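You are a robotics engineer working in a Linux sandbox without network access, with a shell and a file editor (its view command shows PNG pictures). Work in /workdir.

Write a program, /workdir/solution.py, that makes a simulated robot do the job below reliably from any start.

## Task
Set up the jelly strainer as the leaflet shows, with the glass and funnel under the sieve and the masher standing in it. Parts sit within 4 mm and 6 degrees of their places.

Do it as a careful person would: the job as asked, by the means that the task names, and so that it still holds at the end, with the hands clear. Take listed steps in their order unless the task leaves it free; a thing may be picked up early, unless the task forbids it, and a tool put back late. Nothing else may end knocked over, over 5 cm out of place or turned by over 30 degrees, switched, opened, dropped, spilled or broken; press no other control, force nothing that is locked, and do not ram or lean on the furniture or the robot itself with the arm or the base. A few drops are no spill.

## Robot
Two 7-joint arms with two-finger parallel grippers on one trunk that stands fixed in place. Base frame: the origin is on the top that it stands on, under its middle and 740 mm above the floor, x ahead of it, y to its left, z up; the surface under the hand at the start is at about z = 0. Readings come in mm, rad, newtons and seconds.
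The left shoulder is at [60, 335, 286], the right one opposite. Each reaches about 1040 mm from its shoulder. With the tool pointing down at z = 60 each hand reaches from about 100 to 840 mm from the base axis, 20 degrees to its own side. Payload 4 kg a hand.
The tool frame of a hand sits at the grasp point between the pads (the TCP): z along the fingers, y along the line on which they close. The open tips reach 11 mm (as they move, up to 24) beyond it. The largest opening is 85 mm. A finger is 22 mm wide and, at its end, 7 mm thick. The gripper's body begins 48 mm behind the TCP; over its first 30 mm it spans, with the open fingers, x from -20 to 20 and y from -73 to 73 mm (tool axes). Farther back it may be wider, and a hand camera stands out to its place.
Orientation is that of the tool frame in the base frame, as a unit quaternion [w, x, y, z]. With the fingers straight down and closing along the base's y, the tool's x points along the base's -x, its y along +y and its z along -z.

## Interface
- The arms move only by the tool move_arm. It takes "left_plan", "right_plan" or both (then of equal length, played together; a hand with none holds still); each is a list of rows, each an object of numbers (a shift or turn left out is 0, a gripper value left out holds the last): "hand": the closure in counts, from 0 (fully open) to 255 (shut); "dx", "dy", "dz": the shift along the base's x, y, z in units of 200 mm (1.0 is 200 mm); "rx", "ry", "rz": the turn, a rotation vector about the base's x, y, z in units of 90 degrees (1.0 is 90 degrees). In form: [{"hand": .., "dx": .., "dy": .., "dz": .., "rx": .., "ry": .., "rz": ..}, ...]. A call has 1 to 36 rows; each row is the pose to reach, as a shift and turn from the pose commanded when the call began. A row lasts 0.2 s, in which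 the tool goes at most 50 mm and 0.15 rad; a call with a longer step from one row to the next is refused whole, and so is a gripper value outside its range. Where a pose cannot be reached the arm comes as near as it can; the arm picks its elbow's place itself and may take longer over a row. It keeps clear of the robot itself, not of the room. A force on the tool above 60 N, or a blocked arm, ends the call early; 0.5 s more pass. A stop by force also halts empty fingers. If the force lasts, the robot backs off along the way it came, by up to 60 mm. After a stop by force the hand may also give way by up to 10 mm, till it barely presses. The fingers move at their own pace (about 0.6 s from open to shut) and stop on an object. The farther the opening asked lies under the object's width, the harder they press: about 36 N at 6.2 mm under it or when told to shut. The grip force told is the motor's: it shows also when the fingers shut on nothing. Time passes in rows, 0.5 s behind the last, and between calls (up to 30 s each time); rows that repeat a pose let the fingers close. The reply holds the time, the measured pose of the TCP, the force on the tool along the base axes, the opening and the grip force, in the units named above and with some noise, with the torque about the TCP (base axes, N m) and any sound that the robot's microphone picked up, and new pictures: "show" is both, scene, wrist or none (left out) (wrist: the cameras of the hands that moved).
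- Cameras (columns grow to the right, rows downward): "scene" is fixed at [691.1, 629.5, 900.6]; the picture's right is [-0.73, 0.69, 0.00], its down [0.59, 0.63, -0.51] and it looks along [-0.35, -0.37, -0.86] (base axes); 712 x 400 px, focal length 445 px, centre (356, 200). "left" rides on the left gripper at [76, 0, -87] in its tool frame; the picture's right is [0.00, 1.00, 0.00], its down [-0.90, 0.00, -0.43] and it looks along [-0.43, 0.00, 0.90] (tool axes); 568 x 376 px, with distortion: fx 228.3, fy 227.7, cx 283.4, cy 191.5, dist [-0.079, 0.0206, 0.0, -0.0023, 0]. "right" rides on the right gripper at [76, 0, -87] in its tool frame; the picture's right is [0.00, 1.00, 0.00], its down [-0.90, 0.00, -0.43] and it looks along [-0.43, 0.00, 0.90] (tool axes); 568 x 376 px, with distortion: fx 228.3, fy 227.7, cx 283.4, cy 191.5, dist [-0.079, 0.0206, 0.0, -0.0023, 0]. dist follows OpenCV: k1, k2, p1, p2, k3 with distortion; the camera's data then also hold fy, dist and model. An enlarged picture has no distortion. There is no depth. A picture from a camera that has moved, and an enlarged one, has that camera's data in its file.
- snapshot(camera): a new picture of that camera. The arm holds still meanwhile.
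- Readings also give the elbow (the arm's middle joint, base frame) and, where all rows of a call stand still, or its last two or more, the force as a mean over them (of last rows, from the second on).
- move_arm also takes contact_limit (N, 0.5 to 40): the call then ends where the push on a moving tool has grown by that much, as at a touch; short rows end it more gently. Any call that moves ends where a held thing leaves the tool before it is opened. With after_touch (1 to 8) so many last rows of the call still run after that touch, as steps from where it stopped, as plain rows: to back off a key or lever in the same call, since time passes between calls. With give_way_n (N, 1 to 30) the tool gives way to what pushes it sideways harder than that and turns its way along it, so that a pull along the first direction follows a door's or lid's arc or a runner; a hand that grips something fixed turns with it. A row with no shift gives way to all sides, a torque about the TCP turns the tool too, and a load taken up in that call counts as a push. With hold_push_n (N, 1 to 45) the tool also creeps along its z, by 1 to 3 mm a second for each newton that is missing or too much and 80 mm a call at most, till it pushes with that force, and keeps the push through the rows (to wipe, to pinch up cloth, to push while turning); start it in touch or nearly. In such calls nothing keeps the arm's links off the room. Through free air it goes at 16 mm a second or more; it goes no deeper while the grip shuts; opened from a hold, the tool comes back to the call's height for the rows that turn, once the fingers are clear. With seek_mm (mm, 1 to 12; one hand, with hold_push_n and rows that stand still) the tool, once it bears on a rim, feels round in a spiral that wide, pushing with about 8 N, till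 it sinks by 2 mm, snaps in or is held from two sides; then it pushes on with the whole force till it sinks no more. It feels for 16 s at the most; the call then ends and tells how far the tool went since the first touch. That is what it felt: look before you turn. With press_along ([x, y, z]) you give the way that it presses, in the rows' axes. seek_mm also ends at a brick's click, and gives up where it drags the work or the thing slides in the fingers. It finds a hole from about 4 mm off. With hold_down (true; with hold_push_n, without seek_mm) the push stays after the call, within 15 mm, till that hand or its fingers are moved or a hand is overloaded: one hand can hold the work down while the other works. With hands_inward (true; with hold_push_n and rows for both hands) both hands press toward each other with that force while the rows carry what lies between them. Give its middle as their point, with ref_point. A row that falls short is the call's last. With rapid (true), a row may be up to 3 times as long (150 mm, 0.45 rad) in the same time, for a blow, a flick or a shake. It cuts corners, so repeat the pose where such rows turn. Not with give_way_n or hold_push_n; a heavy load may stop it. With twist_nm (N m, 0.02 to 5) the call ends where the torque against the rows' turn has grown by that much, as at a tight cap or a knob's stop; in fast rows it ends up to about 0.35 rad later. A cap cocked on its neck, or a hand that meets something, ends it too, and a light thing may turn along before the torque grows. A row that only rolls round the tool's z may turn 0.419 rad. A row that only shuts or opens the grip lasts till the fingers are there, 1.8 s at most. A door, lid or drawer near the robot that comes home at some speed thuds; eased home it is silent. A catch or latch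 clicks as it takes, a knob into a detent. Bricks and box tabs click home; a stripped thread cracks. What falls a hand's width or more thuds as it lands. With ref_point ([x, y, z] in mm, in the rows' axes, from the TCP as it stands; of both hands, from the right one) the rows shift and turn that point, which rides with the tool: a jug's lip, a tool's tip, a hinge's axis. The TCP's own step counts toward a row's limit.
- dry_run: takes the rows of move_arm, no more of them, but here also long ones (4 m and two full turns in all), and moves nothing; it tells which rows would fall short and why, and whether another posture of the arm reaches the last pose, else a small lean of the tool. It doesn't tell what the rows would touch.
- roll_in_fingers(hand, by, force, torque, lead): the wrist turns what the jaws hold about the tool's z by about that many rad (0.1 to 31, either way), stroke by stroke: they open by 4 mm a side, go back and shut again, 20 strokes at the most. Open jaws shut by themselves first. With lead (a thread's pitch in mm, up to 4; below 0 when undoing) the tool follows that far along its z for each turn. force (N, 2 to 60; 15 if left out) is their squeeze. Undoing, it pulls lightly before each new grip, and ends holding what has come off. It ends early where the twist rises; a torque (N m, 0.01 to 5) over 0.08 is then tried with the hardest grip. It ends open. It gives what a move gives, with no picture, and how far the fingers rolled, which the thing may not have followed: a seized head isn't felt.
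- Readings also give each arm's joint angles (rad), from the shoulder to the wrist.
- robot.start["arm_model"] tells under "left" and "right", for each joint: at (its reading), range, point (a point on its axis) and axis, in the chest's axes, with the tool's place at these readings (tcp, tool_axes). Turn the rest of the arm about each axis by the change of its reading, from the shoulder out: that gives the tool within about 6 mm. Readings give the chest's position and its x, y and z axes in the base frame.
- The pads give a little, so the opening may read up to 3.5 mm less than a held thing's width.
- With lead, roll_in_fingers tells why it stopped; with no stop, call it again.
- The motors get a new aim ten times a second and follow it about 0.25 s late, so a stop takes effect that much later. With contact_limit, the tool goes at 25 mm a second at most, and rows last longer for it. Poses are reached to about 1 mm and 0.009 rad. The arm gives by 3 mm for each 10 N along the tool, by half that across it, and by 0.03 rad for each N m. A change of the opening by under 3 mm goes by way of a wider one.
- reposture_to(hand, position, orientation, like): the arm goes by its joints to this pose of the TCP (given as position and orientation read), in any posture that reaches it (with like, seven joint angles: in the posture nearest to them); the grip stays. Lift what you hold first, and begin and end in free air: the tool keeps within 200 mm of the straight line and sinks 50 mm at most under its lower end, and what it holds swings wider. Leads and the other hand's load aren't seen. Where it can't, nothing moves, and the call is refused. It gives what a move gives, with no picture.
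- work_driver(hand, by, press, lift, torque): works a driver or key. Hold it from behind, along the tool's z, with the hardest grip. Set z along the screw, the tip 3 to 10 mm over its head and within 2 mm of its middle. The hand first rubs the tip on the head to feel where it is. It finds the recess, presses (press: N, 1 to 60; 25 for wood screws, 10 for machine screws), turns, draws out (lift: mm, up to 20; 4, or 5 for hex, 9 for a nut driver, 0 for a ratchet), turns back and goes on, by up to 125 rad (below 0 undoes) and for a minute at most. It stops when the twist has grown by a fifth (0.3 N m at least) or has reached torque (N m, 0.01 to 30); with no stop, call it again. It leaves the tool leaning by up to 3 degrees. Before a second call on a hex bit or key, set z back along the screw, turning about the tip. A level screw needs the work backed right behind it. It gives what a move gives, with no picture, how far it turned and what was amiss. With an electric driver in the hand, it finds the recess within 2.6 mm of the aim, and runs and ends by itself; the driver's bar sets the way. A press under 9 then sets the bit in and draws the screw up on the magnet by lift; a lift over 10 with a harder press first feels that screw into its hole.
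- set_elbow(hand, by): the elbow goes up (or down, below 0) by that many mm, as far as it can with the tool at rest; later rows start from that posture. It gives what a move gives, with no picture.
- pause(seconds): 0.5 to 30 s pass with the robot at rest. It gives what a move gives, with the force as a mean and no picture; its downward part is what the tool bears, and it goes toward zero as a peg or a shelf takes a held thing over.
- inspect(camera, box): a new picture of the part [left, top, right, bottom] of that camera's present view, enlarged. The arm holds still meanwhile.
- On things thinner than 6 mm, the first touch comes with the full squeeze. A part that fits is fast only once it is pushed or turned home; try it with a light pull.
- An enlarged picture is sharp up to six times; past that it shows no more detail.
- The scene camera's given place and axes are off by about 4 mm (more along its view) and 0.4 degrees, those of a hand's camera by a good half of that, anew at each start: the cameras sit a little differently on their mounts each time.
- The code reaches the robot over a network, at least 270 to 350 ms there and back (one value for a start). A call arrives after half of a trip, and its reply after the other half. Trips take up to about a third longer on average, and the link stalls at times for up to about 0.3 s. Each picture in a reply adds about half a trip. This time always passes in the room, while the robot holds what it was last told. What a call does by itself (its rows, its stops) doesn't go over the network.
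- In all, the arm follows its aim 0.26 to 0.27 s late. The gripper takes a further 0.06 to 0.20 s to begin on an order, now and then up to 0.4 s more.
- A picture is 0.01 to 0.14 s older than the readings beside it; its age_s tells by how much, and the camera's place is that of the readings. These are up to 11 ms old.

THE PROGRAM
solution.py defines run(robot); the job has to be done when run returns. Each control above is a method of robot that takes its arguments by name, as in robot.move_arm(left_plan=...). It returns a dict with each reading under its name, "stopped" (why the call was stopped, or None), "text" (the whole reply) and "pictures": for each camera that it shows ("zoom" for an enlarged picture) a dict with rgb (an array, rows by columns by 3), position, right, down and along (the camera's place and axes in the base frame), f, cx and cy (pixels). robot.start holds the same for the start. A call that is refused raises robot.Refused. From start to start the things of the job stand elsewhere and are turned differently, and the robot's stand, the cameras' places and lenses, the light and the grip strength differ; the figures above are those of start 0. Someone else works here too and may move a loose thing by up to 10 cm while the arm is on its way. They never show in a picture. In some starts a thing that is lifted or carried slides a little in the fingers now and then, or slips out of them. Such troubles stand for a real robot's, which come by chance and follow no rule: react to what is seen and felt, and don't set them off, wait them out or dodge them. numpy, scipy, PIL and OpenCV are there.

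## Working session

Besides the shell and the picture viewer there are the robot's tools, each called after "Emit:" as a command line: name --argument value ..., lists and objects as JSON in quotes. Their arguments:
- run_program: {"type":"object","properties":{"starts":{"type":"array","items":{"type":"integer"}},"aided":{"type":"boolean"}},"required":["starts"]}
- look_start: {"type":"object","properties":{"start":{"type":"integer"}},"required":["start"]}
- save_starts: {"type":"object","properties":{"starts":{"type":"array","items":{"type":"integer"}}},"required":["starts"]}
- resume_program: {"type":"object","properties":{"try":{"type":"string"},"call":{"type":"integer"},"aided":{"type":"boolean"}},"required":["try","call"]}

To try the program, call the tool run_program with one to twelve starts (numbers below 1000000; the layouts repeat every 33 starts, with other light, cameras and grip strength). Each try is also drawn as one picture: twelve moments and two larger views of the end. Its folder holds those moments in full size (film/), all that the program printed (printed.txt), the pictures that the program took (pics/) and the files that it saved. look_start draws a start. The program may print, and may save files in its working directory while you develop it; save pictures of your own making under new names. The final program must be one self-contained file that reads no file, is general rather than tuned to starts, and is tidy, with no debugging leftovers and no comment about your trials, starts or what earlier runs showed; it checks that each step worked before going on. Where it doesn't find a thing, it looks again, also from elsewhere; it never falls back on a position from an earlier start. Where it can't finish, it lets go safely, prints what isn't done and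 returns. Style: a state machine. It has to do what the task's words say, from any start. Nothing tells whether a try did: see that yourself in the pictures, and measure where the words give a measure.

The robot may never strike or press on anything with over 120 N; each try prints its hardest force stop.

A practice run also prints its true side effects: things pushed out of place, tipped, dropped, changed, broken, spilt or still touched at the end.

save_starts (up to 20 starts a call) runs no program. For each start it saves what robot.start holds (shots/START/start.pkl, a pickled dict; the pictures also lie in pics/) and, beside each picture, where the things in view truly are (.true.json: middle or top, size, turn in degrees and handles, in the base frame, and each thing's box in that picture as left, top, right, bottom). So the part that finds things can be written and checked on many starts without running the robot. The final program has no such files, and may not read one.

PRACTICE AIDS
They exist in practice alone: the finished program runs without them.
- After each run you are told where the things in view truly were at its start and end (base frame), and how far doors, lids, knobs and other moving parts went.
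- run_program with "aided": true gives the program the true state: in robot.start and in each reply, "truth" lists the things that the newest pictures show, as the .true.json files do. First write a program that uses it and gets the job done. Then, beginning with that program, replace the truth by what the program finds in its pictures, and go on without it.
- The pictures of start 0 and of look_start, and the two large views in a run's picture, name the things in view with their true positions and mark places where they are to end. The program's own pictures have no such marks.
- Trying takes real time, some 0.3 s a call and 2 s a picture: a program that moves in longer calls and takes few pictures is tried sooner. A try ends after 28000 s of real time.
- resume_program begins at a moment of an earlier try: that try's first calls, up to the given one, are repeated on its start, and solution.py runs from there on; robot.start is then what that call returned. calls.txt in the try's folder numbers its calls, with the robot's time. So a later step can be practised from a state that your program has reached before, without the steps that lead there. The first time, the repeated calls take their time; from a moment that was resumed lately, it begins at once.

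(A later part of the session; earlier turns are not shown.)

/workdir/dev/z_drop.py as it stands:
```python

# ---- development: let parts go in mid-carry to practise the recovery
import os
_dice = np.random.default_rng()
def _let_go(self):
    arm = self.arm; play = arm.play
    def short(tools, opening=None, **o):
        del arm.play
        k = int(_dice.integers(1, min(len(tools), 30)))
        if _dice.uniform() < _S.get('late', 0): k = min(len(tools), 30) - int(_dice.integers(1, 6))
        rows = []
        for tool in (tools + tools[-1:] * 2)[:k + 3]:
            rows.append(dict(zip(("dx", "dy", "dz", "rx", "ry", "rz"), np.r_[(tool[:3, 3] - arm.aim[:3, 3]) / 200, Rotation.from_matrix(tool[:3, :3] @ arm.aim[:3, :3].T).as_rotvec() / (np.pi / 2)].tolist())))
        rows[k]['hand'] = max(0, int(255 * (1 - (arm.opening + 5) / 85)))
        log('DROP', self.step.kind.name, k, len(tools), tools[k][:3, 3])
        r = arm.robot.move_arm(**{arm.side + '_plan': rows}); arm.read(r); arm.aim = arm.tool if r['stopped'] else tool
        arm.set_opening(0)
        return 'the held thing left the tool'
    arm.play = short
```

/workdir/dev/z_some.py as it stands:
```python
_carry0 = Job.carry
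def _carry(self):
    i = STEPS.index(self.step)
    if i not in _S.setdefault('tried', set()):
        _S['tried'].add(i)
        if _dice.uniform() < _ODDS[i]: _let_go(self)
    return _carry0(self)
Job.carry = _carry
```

```bash
cd /workdir; mkdir -p dev/bak4; cp src/* dev/bak4/; sh dev/build.sh final; wc solution.py; awk 'length>120' solution.py | wc -l; python -m pyflakes solution.py 2>&1 | head; cat dev/build.sh
```

```text
  2022  12156 101300 solution.py
0
python3.13: No module named pyflakes
cd /workdir/src; cat [a-y]_*.py > ../dev/sol.py
if [ "$1" = dev ]; then cat ../dev/sol.py ../dev/z_debug.py > ../solution.py; fi
if [ "$1" = final ]; then cp ../dev/sol.py ../solution.py; fi
if [ "$1" = explore ]; then cat ../dev/sol.py ../dev/z_debug.py ../dev/z_drop.py ../dev/z_explore.py > ../solution.py; fi
if [ "$1" = drop ]; then (cat ../dev/sol.py ../dev/z_debug.py ../dev/z_drop.py ../dev/z_some.py; echo "_ODDS = $2") > ../solution.py; fi
```

```bash
cd /workdir; sed -n 1,520p solution.py
```

```text
"""Sets up the jelly strainer in the leaflet's order: glass, funnel, legs, hoop, sieve, masher.

Parts are found by colour and measured by fitting their outlines to enlarged hand-camera
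pictures. Every move is tried first on a model of the arms. Lengths are in mm, angles in rad.
A tool pose is (x, y, z, yaw, pitch, roll); all angles 0 is fingers down, camera looking ahead.
A part's pose is a 4 x 4 frame whose origin is the middle of its underside.
"""
from collections import defaultdict, deque
from contextlib import suppress
from dataclasses import dataclass, replace
from enum import Enum, auto
from functools import cached_property
from itertools import islice, product

import cv2
import numpy as np
from scipy.ndimage import grey_dilation
from scipy.optimize import least_squares
from scipy.spatial.transform import Rotation

UP = np.array([0.0, 0.0, 1.0])
FINGERS_DOWN = np.diag([-1.0, 1.0, -1.0])
DEG = np.pi / 180


class Setback(Exception):
    """A step did not go as it should."""


class Lost(Setback):
    """A thing is not where it was last seen."""


class Stuck(Setback):
    """A part in the fingers could not be brought down to its seat."""


# ---------------------------------------------------------------- geometry

def unit(v):
    return v / np.maximum(np.linalg.norm(v, axis=-1, keepdims=True), 1e-9)


def wrap(angle, period=2 * np.pi):
    return (angle + period / 2) % period - period / 2


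def heading(angle):
    angle = np.asarray(angle, float)
    return np.stack([np.cos(angle), np.sin(angle), np.zeros_like(angle)], -1)


def frame(origin=(0, 0, 0), axes=np.eye(3)):
    result = np.eye(4)
    result[:3, :3], result[:3, 3] = axes, origin
    return result


def upright(x, y, z=0.0, yaw=0.0):
    return frame((x, y, z), Rotation.from_rotvec(UP * yaw).as_matrix())


def place(pose, points):
    return np.asarray(points, float) @ pose[:3, :3].T + pose[:3, 3]


def yaw_of(pose):
    return np.arctan2(pose[1, 0] - pose[0, 1], pose[0, 0] + pose[1, 1])


def lean_of(pose):
    return np.arccos(np.clip(pose[2, 2], -1, 1))


def toppled(pose):
    return lean_of(pose) > 25 * DEG


def gap(a, b):
    """The level distance between the origins of two frames."""
    return np.linalg.norm(a[:2, 3] - b[:2, 3])


def tool_axes(poses):
    return Rotation.from_euler("ZYX", poses[..., 3:]).as_matrix() @ FINGERS_DOWN


def tool_frame(pose):
    return frame(pose[:3], tool_axes(np.asarray(pose, float)))


def tool_pose(tool):
    return np.r_[tool[:3, 3], Rotation.from_matrix(tool[:3, :3] @ FINGERS_DOWN).as_euler("ZYX")]


def raised(pose, by):
    return pose + np.array([0, 0, by, 0, 0, 0.0])


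# ---------------------------------------------------------------- pictures

def camera_frame(picture):
    axes = np.stack([picture["right"], picture["down"], picture["along"]], 1)
    return frame(picture["position"], Rotation.from_matrix(axes).as_matrix())


def table_grid(xs, ys):
    return np.stack(np.meshgrid(xs, ys, [0.0], indexing="ij"), -1)[:, :, 0]


def corners(xs, ys, zs):
    return np.array([(x, y, z) for x in xs for y in ys for z in zs], float)


def gripper_hulls(opening):
    """Convex pieces, in the tool frame, that cover what a hand's camera sees of its gripper."""
    tip, half = tip_reach(opening), opening / 2
    knuckle = corners((-14, 15), (half, half + 27), (tip - 60, tip - 36))
    finger = [corners((-11.3, 11.3), (half - 0.3, half + 7.8), (tip - 38, tip + 0.5)),
              np.r_[corners((-8, 8), (half + 10,), (tip - 3,)),
                    corners((-9, 9), (half + 5, half + 17), (tip - 38,))],
              np.r_[knuckle, corners((-20, 20), (half / 4 + 4, 70), (-78, -62))]]
    palm = corners((-20, 38), (-42, 42), (-86, -70))
    return finger + [piece * (1, -1, 1) for piece in finger] + [palm]


class View:
    """A picture with the frame of its camera and, from a hand, that of the tool."""

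    def __init__(self, picture, camera, tool=None, opening=None):
        self.picture, self.camera, self.tool, self.opening = picture, camera, tool, opening

    @property
    def yaw(self):
        return tool_pose(self.tool)[3]

    def project(self, points):
        local = (np.asarray(points, float) - self.camera[:3, 3]) @ self.camera[:3, :3]
        depth = np.maximum(local[..., 2], 1.0)
        x, y = np.clip(local[..., 0] / depth, -3, 3), np.clip(local[..., 1] / depth, -3, 3)
        lens = self.picture
        if "dist" in lens:
            k1, k2, p1, p2, k3 = lens["dist"]
            r2 = x * x + y * y
            gain = 1 + r2 * (k1 + r2 * (k2 + r2 * k3))
            x, y = (x * gain + 2 * p1 * x * y + p2 * (r2 + 2 * x * x),
                    y * gain + 2 * p2 * x * y + p1 * (r2 + 2 * y * y))
        return np.stack([lens["cx"] + lens["f"] * x, lens["cy"] + lens.get("fy", lens["f"]) * y], -1)

    @cached_property
    def unhidden(self):
        """1 where the picture shows the room, 0 at its border and on the camera's own gripper."""
        mask = np.zeros(self.picture["rgb"].shape[:2], np.float32)
        mask[3:-3, 3:-3] = 1
        for hull in gripper_hulls(self.opening) if self.opening is not None else []:
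            pixels = self.project(place(self.tool, hull)).round().astype(np.int32)
            cv2.fillConvexPoly(mask, cv2.convexHull(pixels), 0)
        return cv2.erode(mask, np.ones((5, 5), np.uint8))

    @cached_property
    def smooth(self):
        return cv2.GaussianBlur(self.picture["rgb"].astype(np.float32), (0, 0), 0.7) + 12

    @cached_property
    def glare(self):
        """For each colour channel: 1 where it is too bright to show anything."""
        return np.float32(cv2.blur(self.picture["rgb"], (5, 5)) > 243)

    @cached_property
    def colour(self):
        """Logarithmic redness, blueness and brightness: light and colour cast only shift them."""
        red, green, blue = np.log(self.smooth).transpose(2, 0, 1)
        return np.dstack([red - green, blue - green, (red + green + blue) / 3])

    @staticmethod
    def sample(image, pixels):
        """The image's values at a two-dimensional array of pixels."""
        pixels = np.clip(pixels, -9, 9999).astype(np.float32)
        return cv2.remap(image, pixels[..., 0], pixels[..., 1], cv2.INTER_LINEAR,
                         borderMode=cv2.BORDER_REPLICATE)

    @cached_property
    def table_colour(self):
        """The commonest colour of the table top in front of the robot."""
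        pixels = self.project(table_grid(np.arange(0, 560, 8), np.arange(-400, 560, 8)))
        colours = self.sample(self.colour, pixels)[self.sample(self.unhidden, pixels) > 0.5]
        likeness = np.linalg.norm(colours[::20, None, :2] - colours[::4, :2], axis=-1) < 0.04
        return np.median(colours[::4][likeness[likeness.sum(1).argmax()]], axis=0)


# ---------------------------------------------------------------- obstacles

class Rod:
    """A capsule round a line segment."""

    def __init__(self, start, end, radius):
        self.start, self.radius = np.array(start, float), radius
        self.span = np.array(end, float) - self.start

    def distance(self, points):
        offset = points - self.start
        share = np.clip(offset @ self.span / max(self.span @ self.span, 1e-6), 0, 1)
        return np.linalg.norm(offset - share[..., None] * self.span, axis=-1) - self.radius


class Slab:
    """A box of the given half sizes, grown sideways by a radius: also a cylinder."""

    def __init__(self, pose, height, half=(0, 0), radius=0.0):
        self.inverse, self.height, self.half, self.radius = np.linalg.inv(pose), height, half, radius

    def distance(self, points):
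        local = place(self.inverse, points)
        side = np.linalg.norm(np.maximum(abs(local[..., :2]) - self.half, 0), axis=-1) - self.radius
        over = abs(local[..., 2] - self.height / 2) - self.height / 2
        return np.hypot(np.maximum(side, 0), np.maximum(over, 0))


def clearance(obstacles, centres, radii):
    """The least distance from each set of balls to the obstacles."""
    least = np.full(centres.shape[:-2], 1000.0)
    for obstacle in obstacles:
        least = np.minimum(least, (obstacle.distance(centres) - radii).min(-1))
    return least


MAST = [Slab(frame(), 80, radius=48), Slab(upright(-22, 0), 108, half=(100, 33)),
        Rod((0, 0, 100), (-190, 0, 650), 25), Rod((-190, 0, 650), (-130, 0, 830), 75)]


# ---------------------------------------------------------------- the arms

FULL_OPENING = 85.0
UPPER_ARM, FOREARM, WRIST_TO_TCP = 420.8, 314.4, 309.5


def tip_reach(opening):
    """How far the finger tips stand beyond the TCP."""
    return np.sqrt(57.0 ** 2 - (opening / 2 - 5.3) ** 2) - 32.5


def hand_balls(opening):
    """Balls (x, y, z, radius) in the tool frame that cover fingers, camera and wrist."""
    tip, half = tip_reach(opening), opening / 2
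    balls = [(0, 0, -105, 44), (0, 0, -150, 46), (0, 0, -200, 48), (0, 0, -250, 52),
             (82, 0, -99, 32), (50, 0, -125, 25)]
    for side in (-1, 1):
        balls += [(x, side * (half + 4), tip - 7, 7) for x in (-5, 5)]
        balls += [(0, side * (half + 6), tip - 24, 12), (0, side * (half + 12), tip - 45, 19),
                  (0, side * (half / 2 + 29), -62, 25), (0, side * 42, -90, 24),
                  (55, side * 22, -165, 30)]
    return np.array(balls, float)


def load_balls(kind, held):
    return np.c_[place(held, kind.skin), np.full(len(kind.skin), 3.0)]


class Chain:
    """The kinematics of one arm, for many postures at once."""

    def __init__(self, model, chest):
        self.zero, self.limits = np.array(model["at"]), np.array(model["range"])
        self.points, self.tcp = place(chest, model["point"]), place(chest, model["tcp"])
        self.axes = unit(np.array(model["axis"]) @ chest[:3, :3].T)
        self.tool = Rotation.from_matrix(chest[:3, :3] @ np.array(model["tool_axes"]).T).as_matrix()
        self.shoulder = np.r_[self.points[0, :2], self.points[1, 2]]
        self.sense = np.sign(self.axes[0, 2])
        self.skew = np.cross(np.eye(3), self.axes[:, None])

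    def forward(self, joints):
        """The TCP, the tool's axes, and each joint's point and axis."""
        turn, shift = np.tile(np.eye(3), (len(joints), 1, 1)), np.zeros((len(joints), 3))
        points, axes = [], []
        for point, axis, skew, angle in zip(self.points, self.axes, self.skew, (joints - self.zero).T):
            points.append(turn @ point + shift)
            axes.append(turn @ axis)
            angle = angle[:, None, None]
            turn = turn @ (np.eye(3) + np.sin(angle) * skew + (1 - np.cos(angle)) * (skew @ skew))
            shift = points[-1] - turn @ point
        return turn @ self.tcp + shift, turn @ self.tool, np.stack(points, 1), np.stack(axes, 1)

    def converge(self, joints, poses, rounds):
        """Least joint steps to the poses, as the robot takes them, and the slack left there."""
        goal = tool_axes(poses)
        for _ in range(rounds):
            tcp, tool, points, axes = self.forward(joints)
            error = np.c_[(poses[:, :3] - tcp) / 1000,
                          Rotation.from_matrix(goal @ tool.transpose(0, 2, 1)).as_rotvec()]
            slope = np.concatenate([np.cross(axes, tcp[:, None] - points) / 1000, axes], -1)
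            normal = slope.transpose(0, 2, 1) @ slope + 2e-5 * np.eye(6)
            step = (slope @ np.linalg.solve(normal, error[..., None]))[..., 0]
            size = abs(step).max(1)
            joints = joints + step / np.maximum(size / 0.6, 1)[:, None]
        room = np.minimum(joints - self.limits[:, 0], self.limits[:, 1] - joints)
        room[:, [0, 2, 4, 6]] = (room[:, [0, 2, 4, 6]] + 0.05) / 3
        nimble = np.hypot(np.sin(joints[:, 1]), 0.6 * np.cos(joints[:, 2])) / 3 - 0.01
        slack = np.min([room.min(1), (joints[:, 3] - 0.3) / 2, nimble], axis=0)
        return joints, np.where(size < 0.05, slack, -1.0)

    def bearing(self, poses):
        return np.arctan2(poses[..., 1] - self.shoulder[1], poses[..., 0] - self.shoulder[0])

    def unwound(self, poses, twist=0.0):
        """The poses with their yaw counted so that the wrist's twist is nearest to the given one."""
        poses = np.array(poses, float)
        middle = self.bearing(poses) + np.pi + twist
        poses[..., 3] = middle + wrap(poses[..., 3] - middle)
        return poses

    def posture(self, poses):
        """Joint angles with the elbow upright, and their slack."""
        wrist = poses[:, :3] - WRIST_TO_TCP * tool_axes(poses)[:, :, 2]
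        bearing, offset = self.bearing(wrist), wrist - self.shoulder
        far = np.clip(np.linalg.norm(offset, axis=1), 200, 730)
        elbow = np.arccos((far ** 2 - UPPER_ARM ** 2 - FOREARM ** 2) / (2 * UPPER_ARM * FOREARM))
        lift = np.arccos(unit(offset)[:, 2]) - np.arcsin(FOREARM * np.sin(elbow) / far)
        bend = np.pi - lift - elbow + poses[:, 4] * np.cos(poses[:, 3] - bearing)
        none = np.zeros(len(poses))
        seed = np.c_[self.sense * bearing, lift, none, elbow, none, np.maximum(bend, 0.2),
                     self.sense * wrap(poses[:, 3] - bearing - np.pi)]
        return self.converge(seed, poses, 9)

    def follow(self, joints, paths):
        """The postures along each path of poses, and their slack."""
        joints, postures, slacks = np.tile(joints, (len(paths), 1)), [], []
        for poses in paths.transpose(1, 0, 2):
            joints, slack = self.converge(joints, poses, 3)
            postures.append(joints)
            slacks.append(slack)
        return np.stack(postures, 1), np.stack(slacks, 1)

    def column(self):
        foot = self.shoulder * [1, 1, 0]
        return [Rod(foot, foot + 150 * UP, 53), Rod(self.shoulder - 60 * UP, self.shoulder, 68)]

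    def rods(self, joints):
        """The whole arm as an obstacle."""
        tcp, tool, points, _ = (value[0] for value in self.forward(joints[None]))
        hand = frame(tcp, tool)
        return self.column() + [
            Rod(points[1], points[3], 68), Rod(points[3], points[5], 62), Rod(points[5], tcp, 55),
            Rod(*place(hand, [(0, -45, -60), (0, 45, -60)]), 35),
            Rod(*place(hand, [(75, 0, -99), (55, 0, -165)]), 48)]

    def room(self, joints, balls, obstacles):
        """The clearance of the arm and of balls that ride on the tool, for each posture."""
        tcp, tool, points, _ = self.forward(joints.reshape(-1, 7))
        carried = tcp[:, None] + balls[:, :3] @ tool.transpose(0, 2, 1)
        limbs = np.concatenate([np.linspace(points[:, 1], points[:, 3], 5, axis=1)[:, 2:4],
                                np.linspace(points[:, 3], points[:, 5], 5, axis=1)], 1)
        least = np.minimum(clearance(obstacles + self.column(), carried, balls[:, 3]),
                           clearance(obstacles, limbs, 62))
        upper, offset = unit(points[:, 3] - points[:, 1])[:, None], carried - points[:, None, 1]
        along = np.clip((offset * upper).sum(-1, keepdims=True), 0, UPPER_ARM)
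        own = np.linalg.norm(offset - along * upper, axis=-1) - balls[:, 3] - 50
        over_table = 2 * (carried[..., 2] - balls[:, 3] - 5)[:, balls[:, 3] > 20]
        return np.min([least, own.min(1), over_table.min(1)], axis=0).reshape(joints.shape[:-1])

    def strain(self, poses, rises, balls, obstacles):
        """How awkward each pose is at the worst of these heights over it; infinite if it won't do."""
        if not len(poses):
            return np.zeros(0)
        joints, slack = self.posture(np.concatenate([raised(poses, rise) for rise in rises]))
        room, reached = np.zeros(len(slack)), slack > 0.035
        if reached.any():
            room[reached] = self.room(joints[reached], balls, obstacles)
        cost = 2000 * np.maximum(0.16 - slack, 0) + 6 * np.maximum(30 - room, 0)
        return np.where(room > 3, cost, np.inf).reshape(len(rises), -1).max(0)

    def routes(self, start, goal, floor):
        """Ways up, across and down at several heights: straight, arched, or bowed round the column."""
        share = np.linspace(0, 1, 25)[1:, None]
        hump, ends = np.sin(np.pi * share), np.array([start, goal])
        reach, bearing = np.linalg.norm(ends[:, :2] - self.shoulder[:2], axis=1), self.bearing(ends)
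        for height, arch, bow in product(floor + np.array([0, 50, 110, 170, 260]), (0, 100), (None, 0, 80, -80)):
            first, last = (raised(end, max(height - end[2], 0)) for end in ends)
            across = first + share * (last - first)
            across[:, :3] += arch * hump * UP
            if bow is not None:
                radius = reach[0] + share * (reach[1] - reach[0]) + bow * hump
                arc = heading(bearing[0] + share[:, 0] * (bearing[1] - bearing[0]))
                across[:, :2] = (self.shoulder + radius * arc)[:, :2]
            yield np.r_[np.linspace(start, first, 5), across, np.linspace(last, goal, 5)[1:]]

    def route(self, joints, start, goal, balls, obstacles, floor, sink):
        """The best clear way to the goal after which the tool can still sink by so much, or None."""
        start = self.unwound(start, self.sense * joints[6])
        paths = np.array(list(self.routes(start, self.unwound(goal), floor)))
        postures, slack = self.follow(joints, paths)
        room = self.room(postures, balls, obstacles)
        steps = np.linalg.norm(np.diff(paths[..., :3], axis=1), axis=-1)
        cost = (steps.sum(1) + ((steps + 5) * (np.maximum(45 - room[:, 1:], 0) / 14) ** 3).sum(1)
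                + 5000 * np.maximum(0.1 - slack.min(1), 0) + 500 * (abs(postures[:, -1, 2]) > 1.5))
        cost[self.converge(postures[:, -1], raised(paths[:, -1], -sink), 4)[1] < 0.03] = np.inf
        at_ends = np.minimum(room[:, 0], np.maximum(room[:, -1], 5)) - 3
        cost += 1e5 * (room.min(1) < np.minimum(at_ends, 8))
        cost[room.min(1) < np.minimum(at_ends, 2)] = np.inf
        cost[slack.min(1) < np.clip(slack[:, 0] - 0.002, -0.1, 0.012)] = np.inf
        best = cost.argmin()
        return paths[best] if np.isfinite(cost[best]) else None


class Arm:
    """One arm with its gripper and camera."""

    def __init__(self, robot, side):
        start = robot.start
        chest = frame(start["chest position"], np.array(start["chest axes"]).T)
        self.robot, self.side = robot, side
        self.chain = Chain(start["arm_model"][side], chest)
        self.outward = np.sign(self.chain.shoulder[1])
        self.rests = np.array([(*(self.chain.shoulder + 230 * heading(bearing))[:2], 400, np.pi + bearing, 0, 0)
                               for bearing in self.outward * np.array([0, 35, 70, 100, -30]) * DEG])
        self.load = self.held = None  # the kind of part in the fingers, and its frame in the tool's
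        self.read(start)
        self.aim = self.tool
        self.lens = start["pictures"][side]
        self.told_mount = np.linalg.inv(self.tool) @ camera_frame(self.lens)
        self.mount, self.calibrated = self.told_mount, False

    def read(self, reply):
        w, x, y, z = reply[f"{self.side}_orientation"]
        self.tool = frame(reply[f"{self.side}_position"], Rotation.from_quat([x, y, z, w]).as_matrix())
        self.joints = np.array(reply[f"{self.side}_joint angles"])
        self.opening = reply[f"{self.side}_gripper_width"]
        self.force = np.array(reply.get(f"{self.side}_mean force", reply[f"{self.side}_contact_force"]))

    @property
    def pose(self):
        return tool_pose(self.tool)

    def balls(self):
        balls = hand_balls(self.opening)
        return np.r_[balls, load_balls(self.load, self.held)] if self.load else balls

    def play(self, tools, opening=None, **options):
        """Runs through tool frames, one to a row. Returns why it ended early, or None."""
        for first in range(0, len(tools), 36):
            rows = []
            for tool in tools[first:first + 36]:
                shift = (tool[:3, 3] - self.aim[:3, 3]) / 200
                turn = Rotation.from_matrix(tool[:3, :3] @ self.aim[:3, :3].T).as_rotvec() / (np.pi / 2)
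                rows.append(dict(zip(("dx", "dy", "dz", "rx", "ry", "rz"), np.r_[shift, turn].tolist())))
            if opening is not None:
                rows[0]["hand"] = int(np.clip(round(255 * (1 - opening / FULL_OPENING)), 0, 255))
            reply = self.robot.move_arm(**{f"{self.side}_plan": rows}, **options)
            self.read(reply)
            short = "out of reach" in reply["text"] or np.linalg.norm((tool - self.tool)[:3, 3]) > 25
            trouble = reply["stopped"] or (f"the {self.side} hand fell short" if short else None)
            self.aim = self.tool if trouble else tool
            if trouble:
                return trouble
        return None

    def glide(self, poses, pace=45.0, **options):
        """Moves smoothly through the poses at up to pace mm a row."""
        poses = np.vstack([tool_pose(self.aim), poses])
        poses[:, 3] = np.unwrap(poses[:, 3])
        steps = np.diff(poses, axis=0)
        rows = np.maximum(np.linalg.norm(steps[:, :3], axis=1) / pace, abs(steps[:, 3:]).sum(1) / 0.14)
        marks = np.r_[0, np.cumsum(rows + 1e-9)]
        speeds = np.r_[0.5, np.ones(int(marks[-1])), 0.5]
        moments = np.cumsum(speeds) * marks[-1] / speeds.sum()
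        samples = np.stack([np.interp(moments, marks, column) for column in poses.T], 1)
        return self.play([tool_frame(pose) for pose in samples], **options)

    def shift(self, change, **options):
        """Changes the commanded pose by so much."""
        return self.glide([tool_pose(self.aim) + np.r_[change, np.zeros(6 - len(change))]], **options)

    def settle(self, pose):
        """Corrects the commanded pose until the measured one is the wanted one."""
        for gain in (0.85, 0.7, 0.55):
            error = pose - self.pose
            error[3:] = wrap(error[3:])
            if np.linalg.norm(error * [1, 1, 0.5, 40, 40, 40]) < 0.75:
                break
            trouble = self.shift(gain * error, pace=4, contact_limit=6)
            if trouble:
                raise Setback(trouble)

    def feel_down(self):
        """Feels round for the opening on whose rim the load bears. Returns how far it has sunk."""
        height = self.pose[2]
        self.play([self.aim] * 2, seek_mm=3, hold_push_n=6, press_along=[0, 0, -1])
        self.aim = self.tool
        return height - self.pose[2]

    def set_opening(self, opening):
        return self.play([self.aim] * 2, opening)

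    def rest(self):
        """Lets the arm come to rest, and reads it."""
        self.read(self.robot.pause(seconds=0.5))

    def raise_elbow(self, balls, obstacles):
        """Brings a leaning elbow upright, if there is room for it."""
        joints, slack = self.chain.posture(self.pose[None])
        now, upright_elbow = self.chain.forward(np.r_[self.joints[None], joints])[2][:, 3]
        leaning = np.linalg.norm(upright_elbow - now) > 70 and upright_elbow[2] > now[2] + 2
        possible = abs(self.joints[2]) < 1.5 and slack[0] > 0
        if leaning and possible and self.chain.room(joints, balls, obstacles)[0] > 10:
            self.read(self.robot.set_elbow(hand=self.side, by=min(float(upright_elbow[2] - now[2] + 5), 400)))

    def swing(self, goals, balls, obstacles):
        """Goes by the joints into the plainest posture at the first goal to which there is a way."""
        for goal, joints, slack in zip(goals, *self.chain.posture(goals)):
            if abs(joints - self.joints).max() < 0.3:
                return
            if slack > 0 and self.chain.room(np.linspace(self.joints, joints, 30), balls, obstacles).min() > 25:
                x, y, z, w = Rotation.from_matrix(tool_axes(goal)).as_quat().tolist()
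                with suppress(self.robot.Refused):
                    self.read(self.robot.reposture_to(hand=self.side, position=goal[:3].tolist(),
                                                      orientation=[w, x, y, z], like=joints.tolist()))
                    self.aim = self.tool
                    return

    def view(self, picture):
        tool = camera_frame(picture) @ np.linalg.inv(self.told_mount)
```

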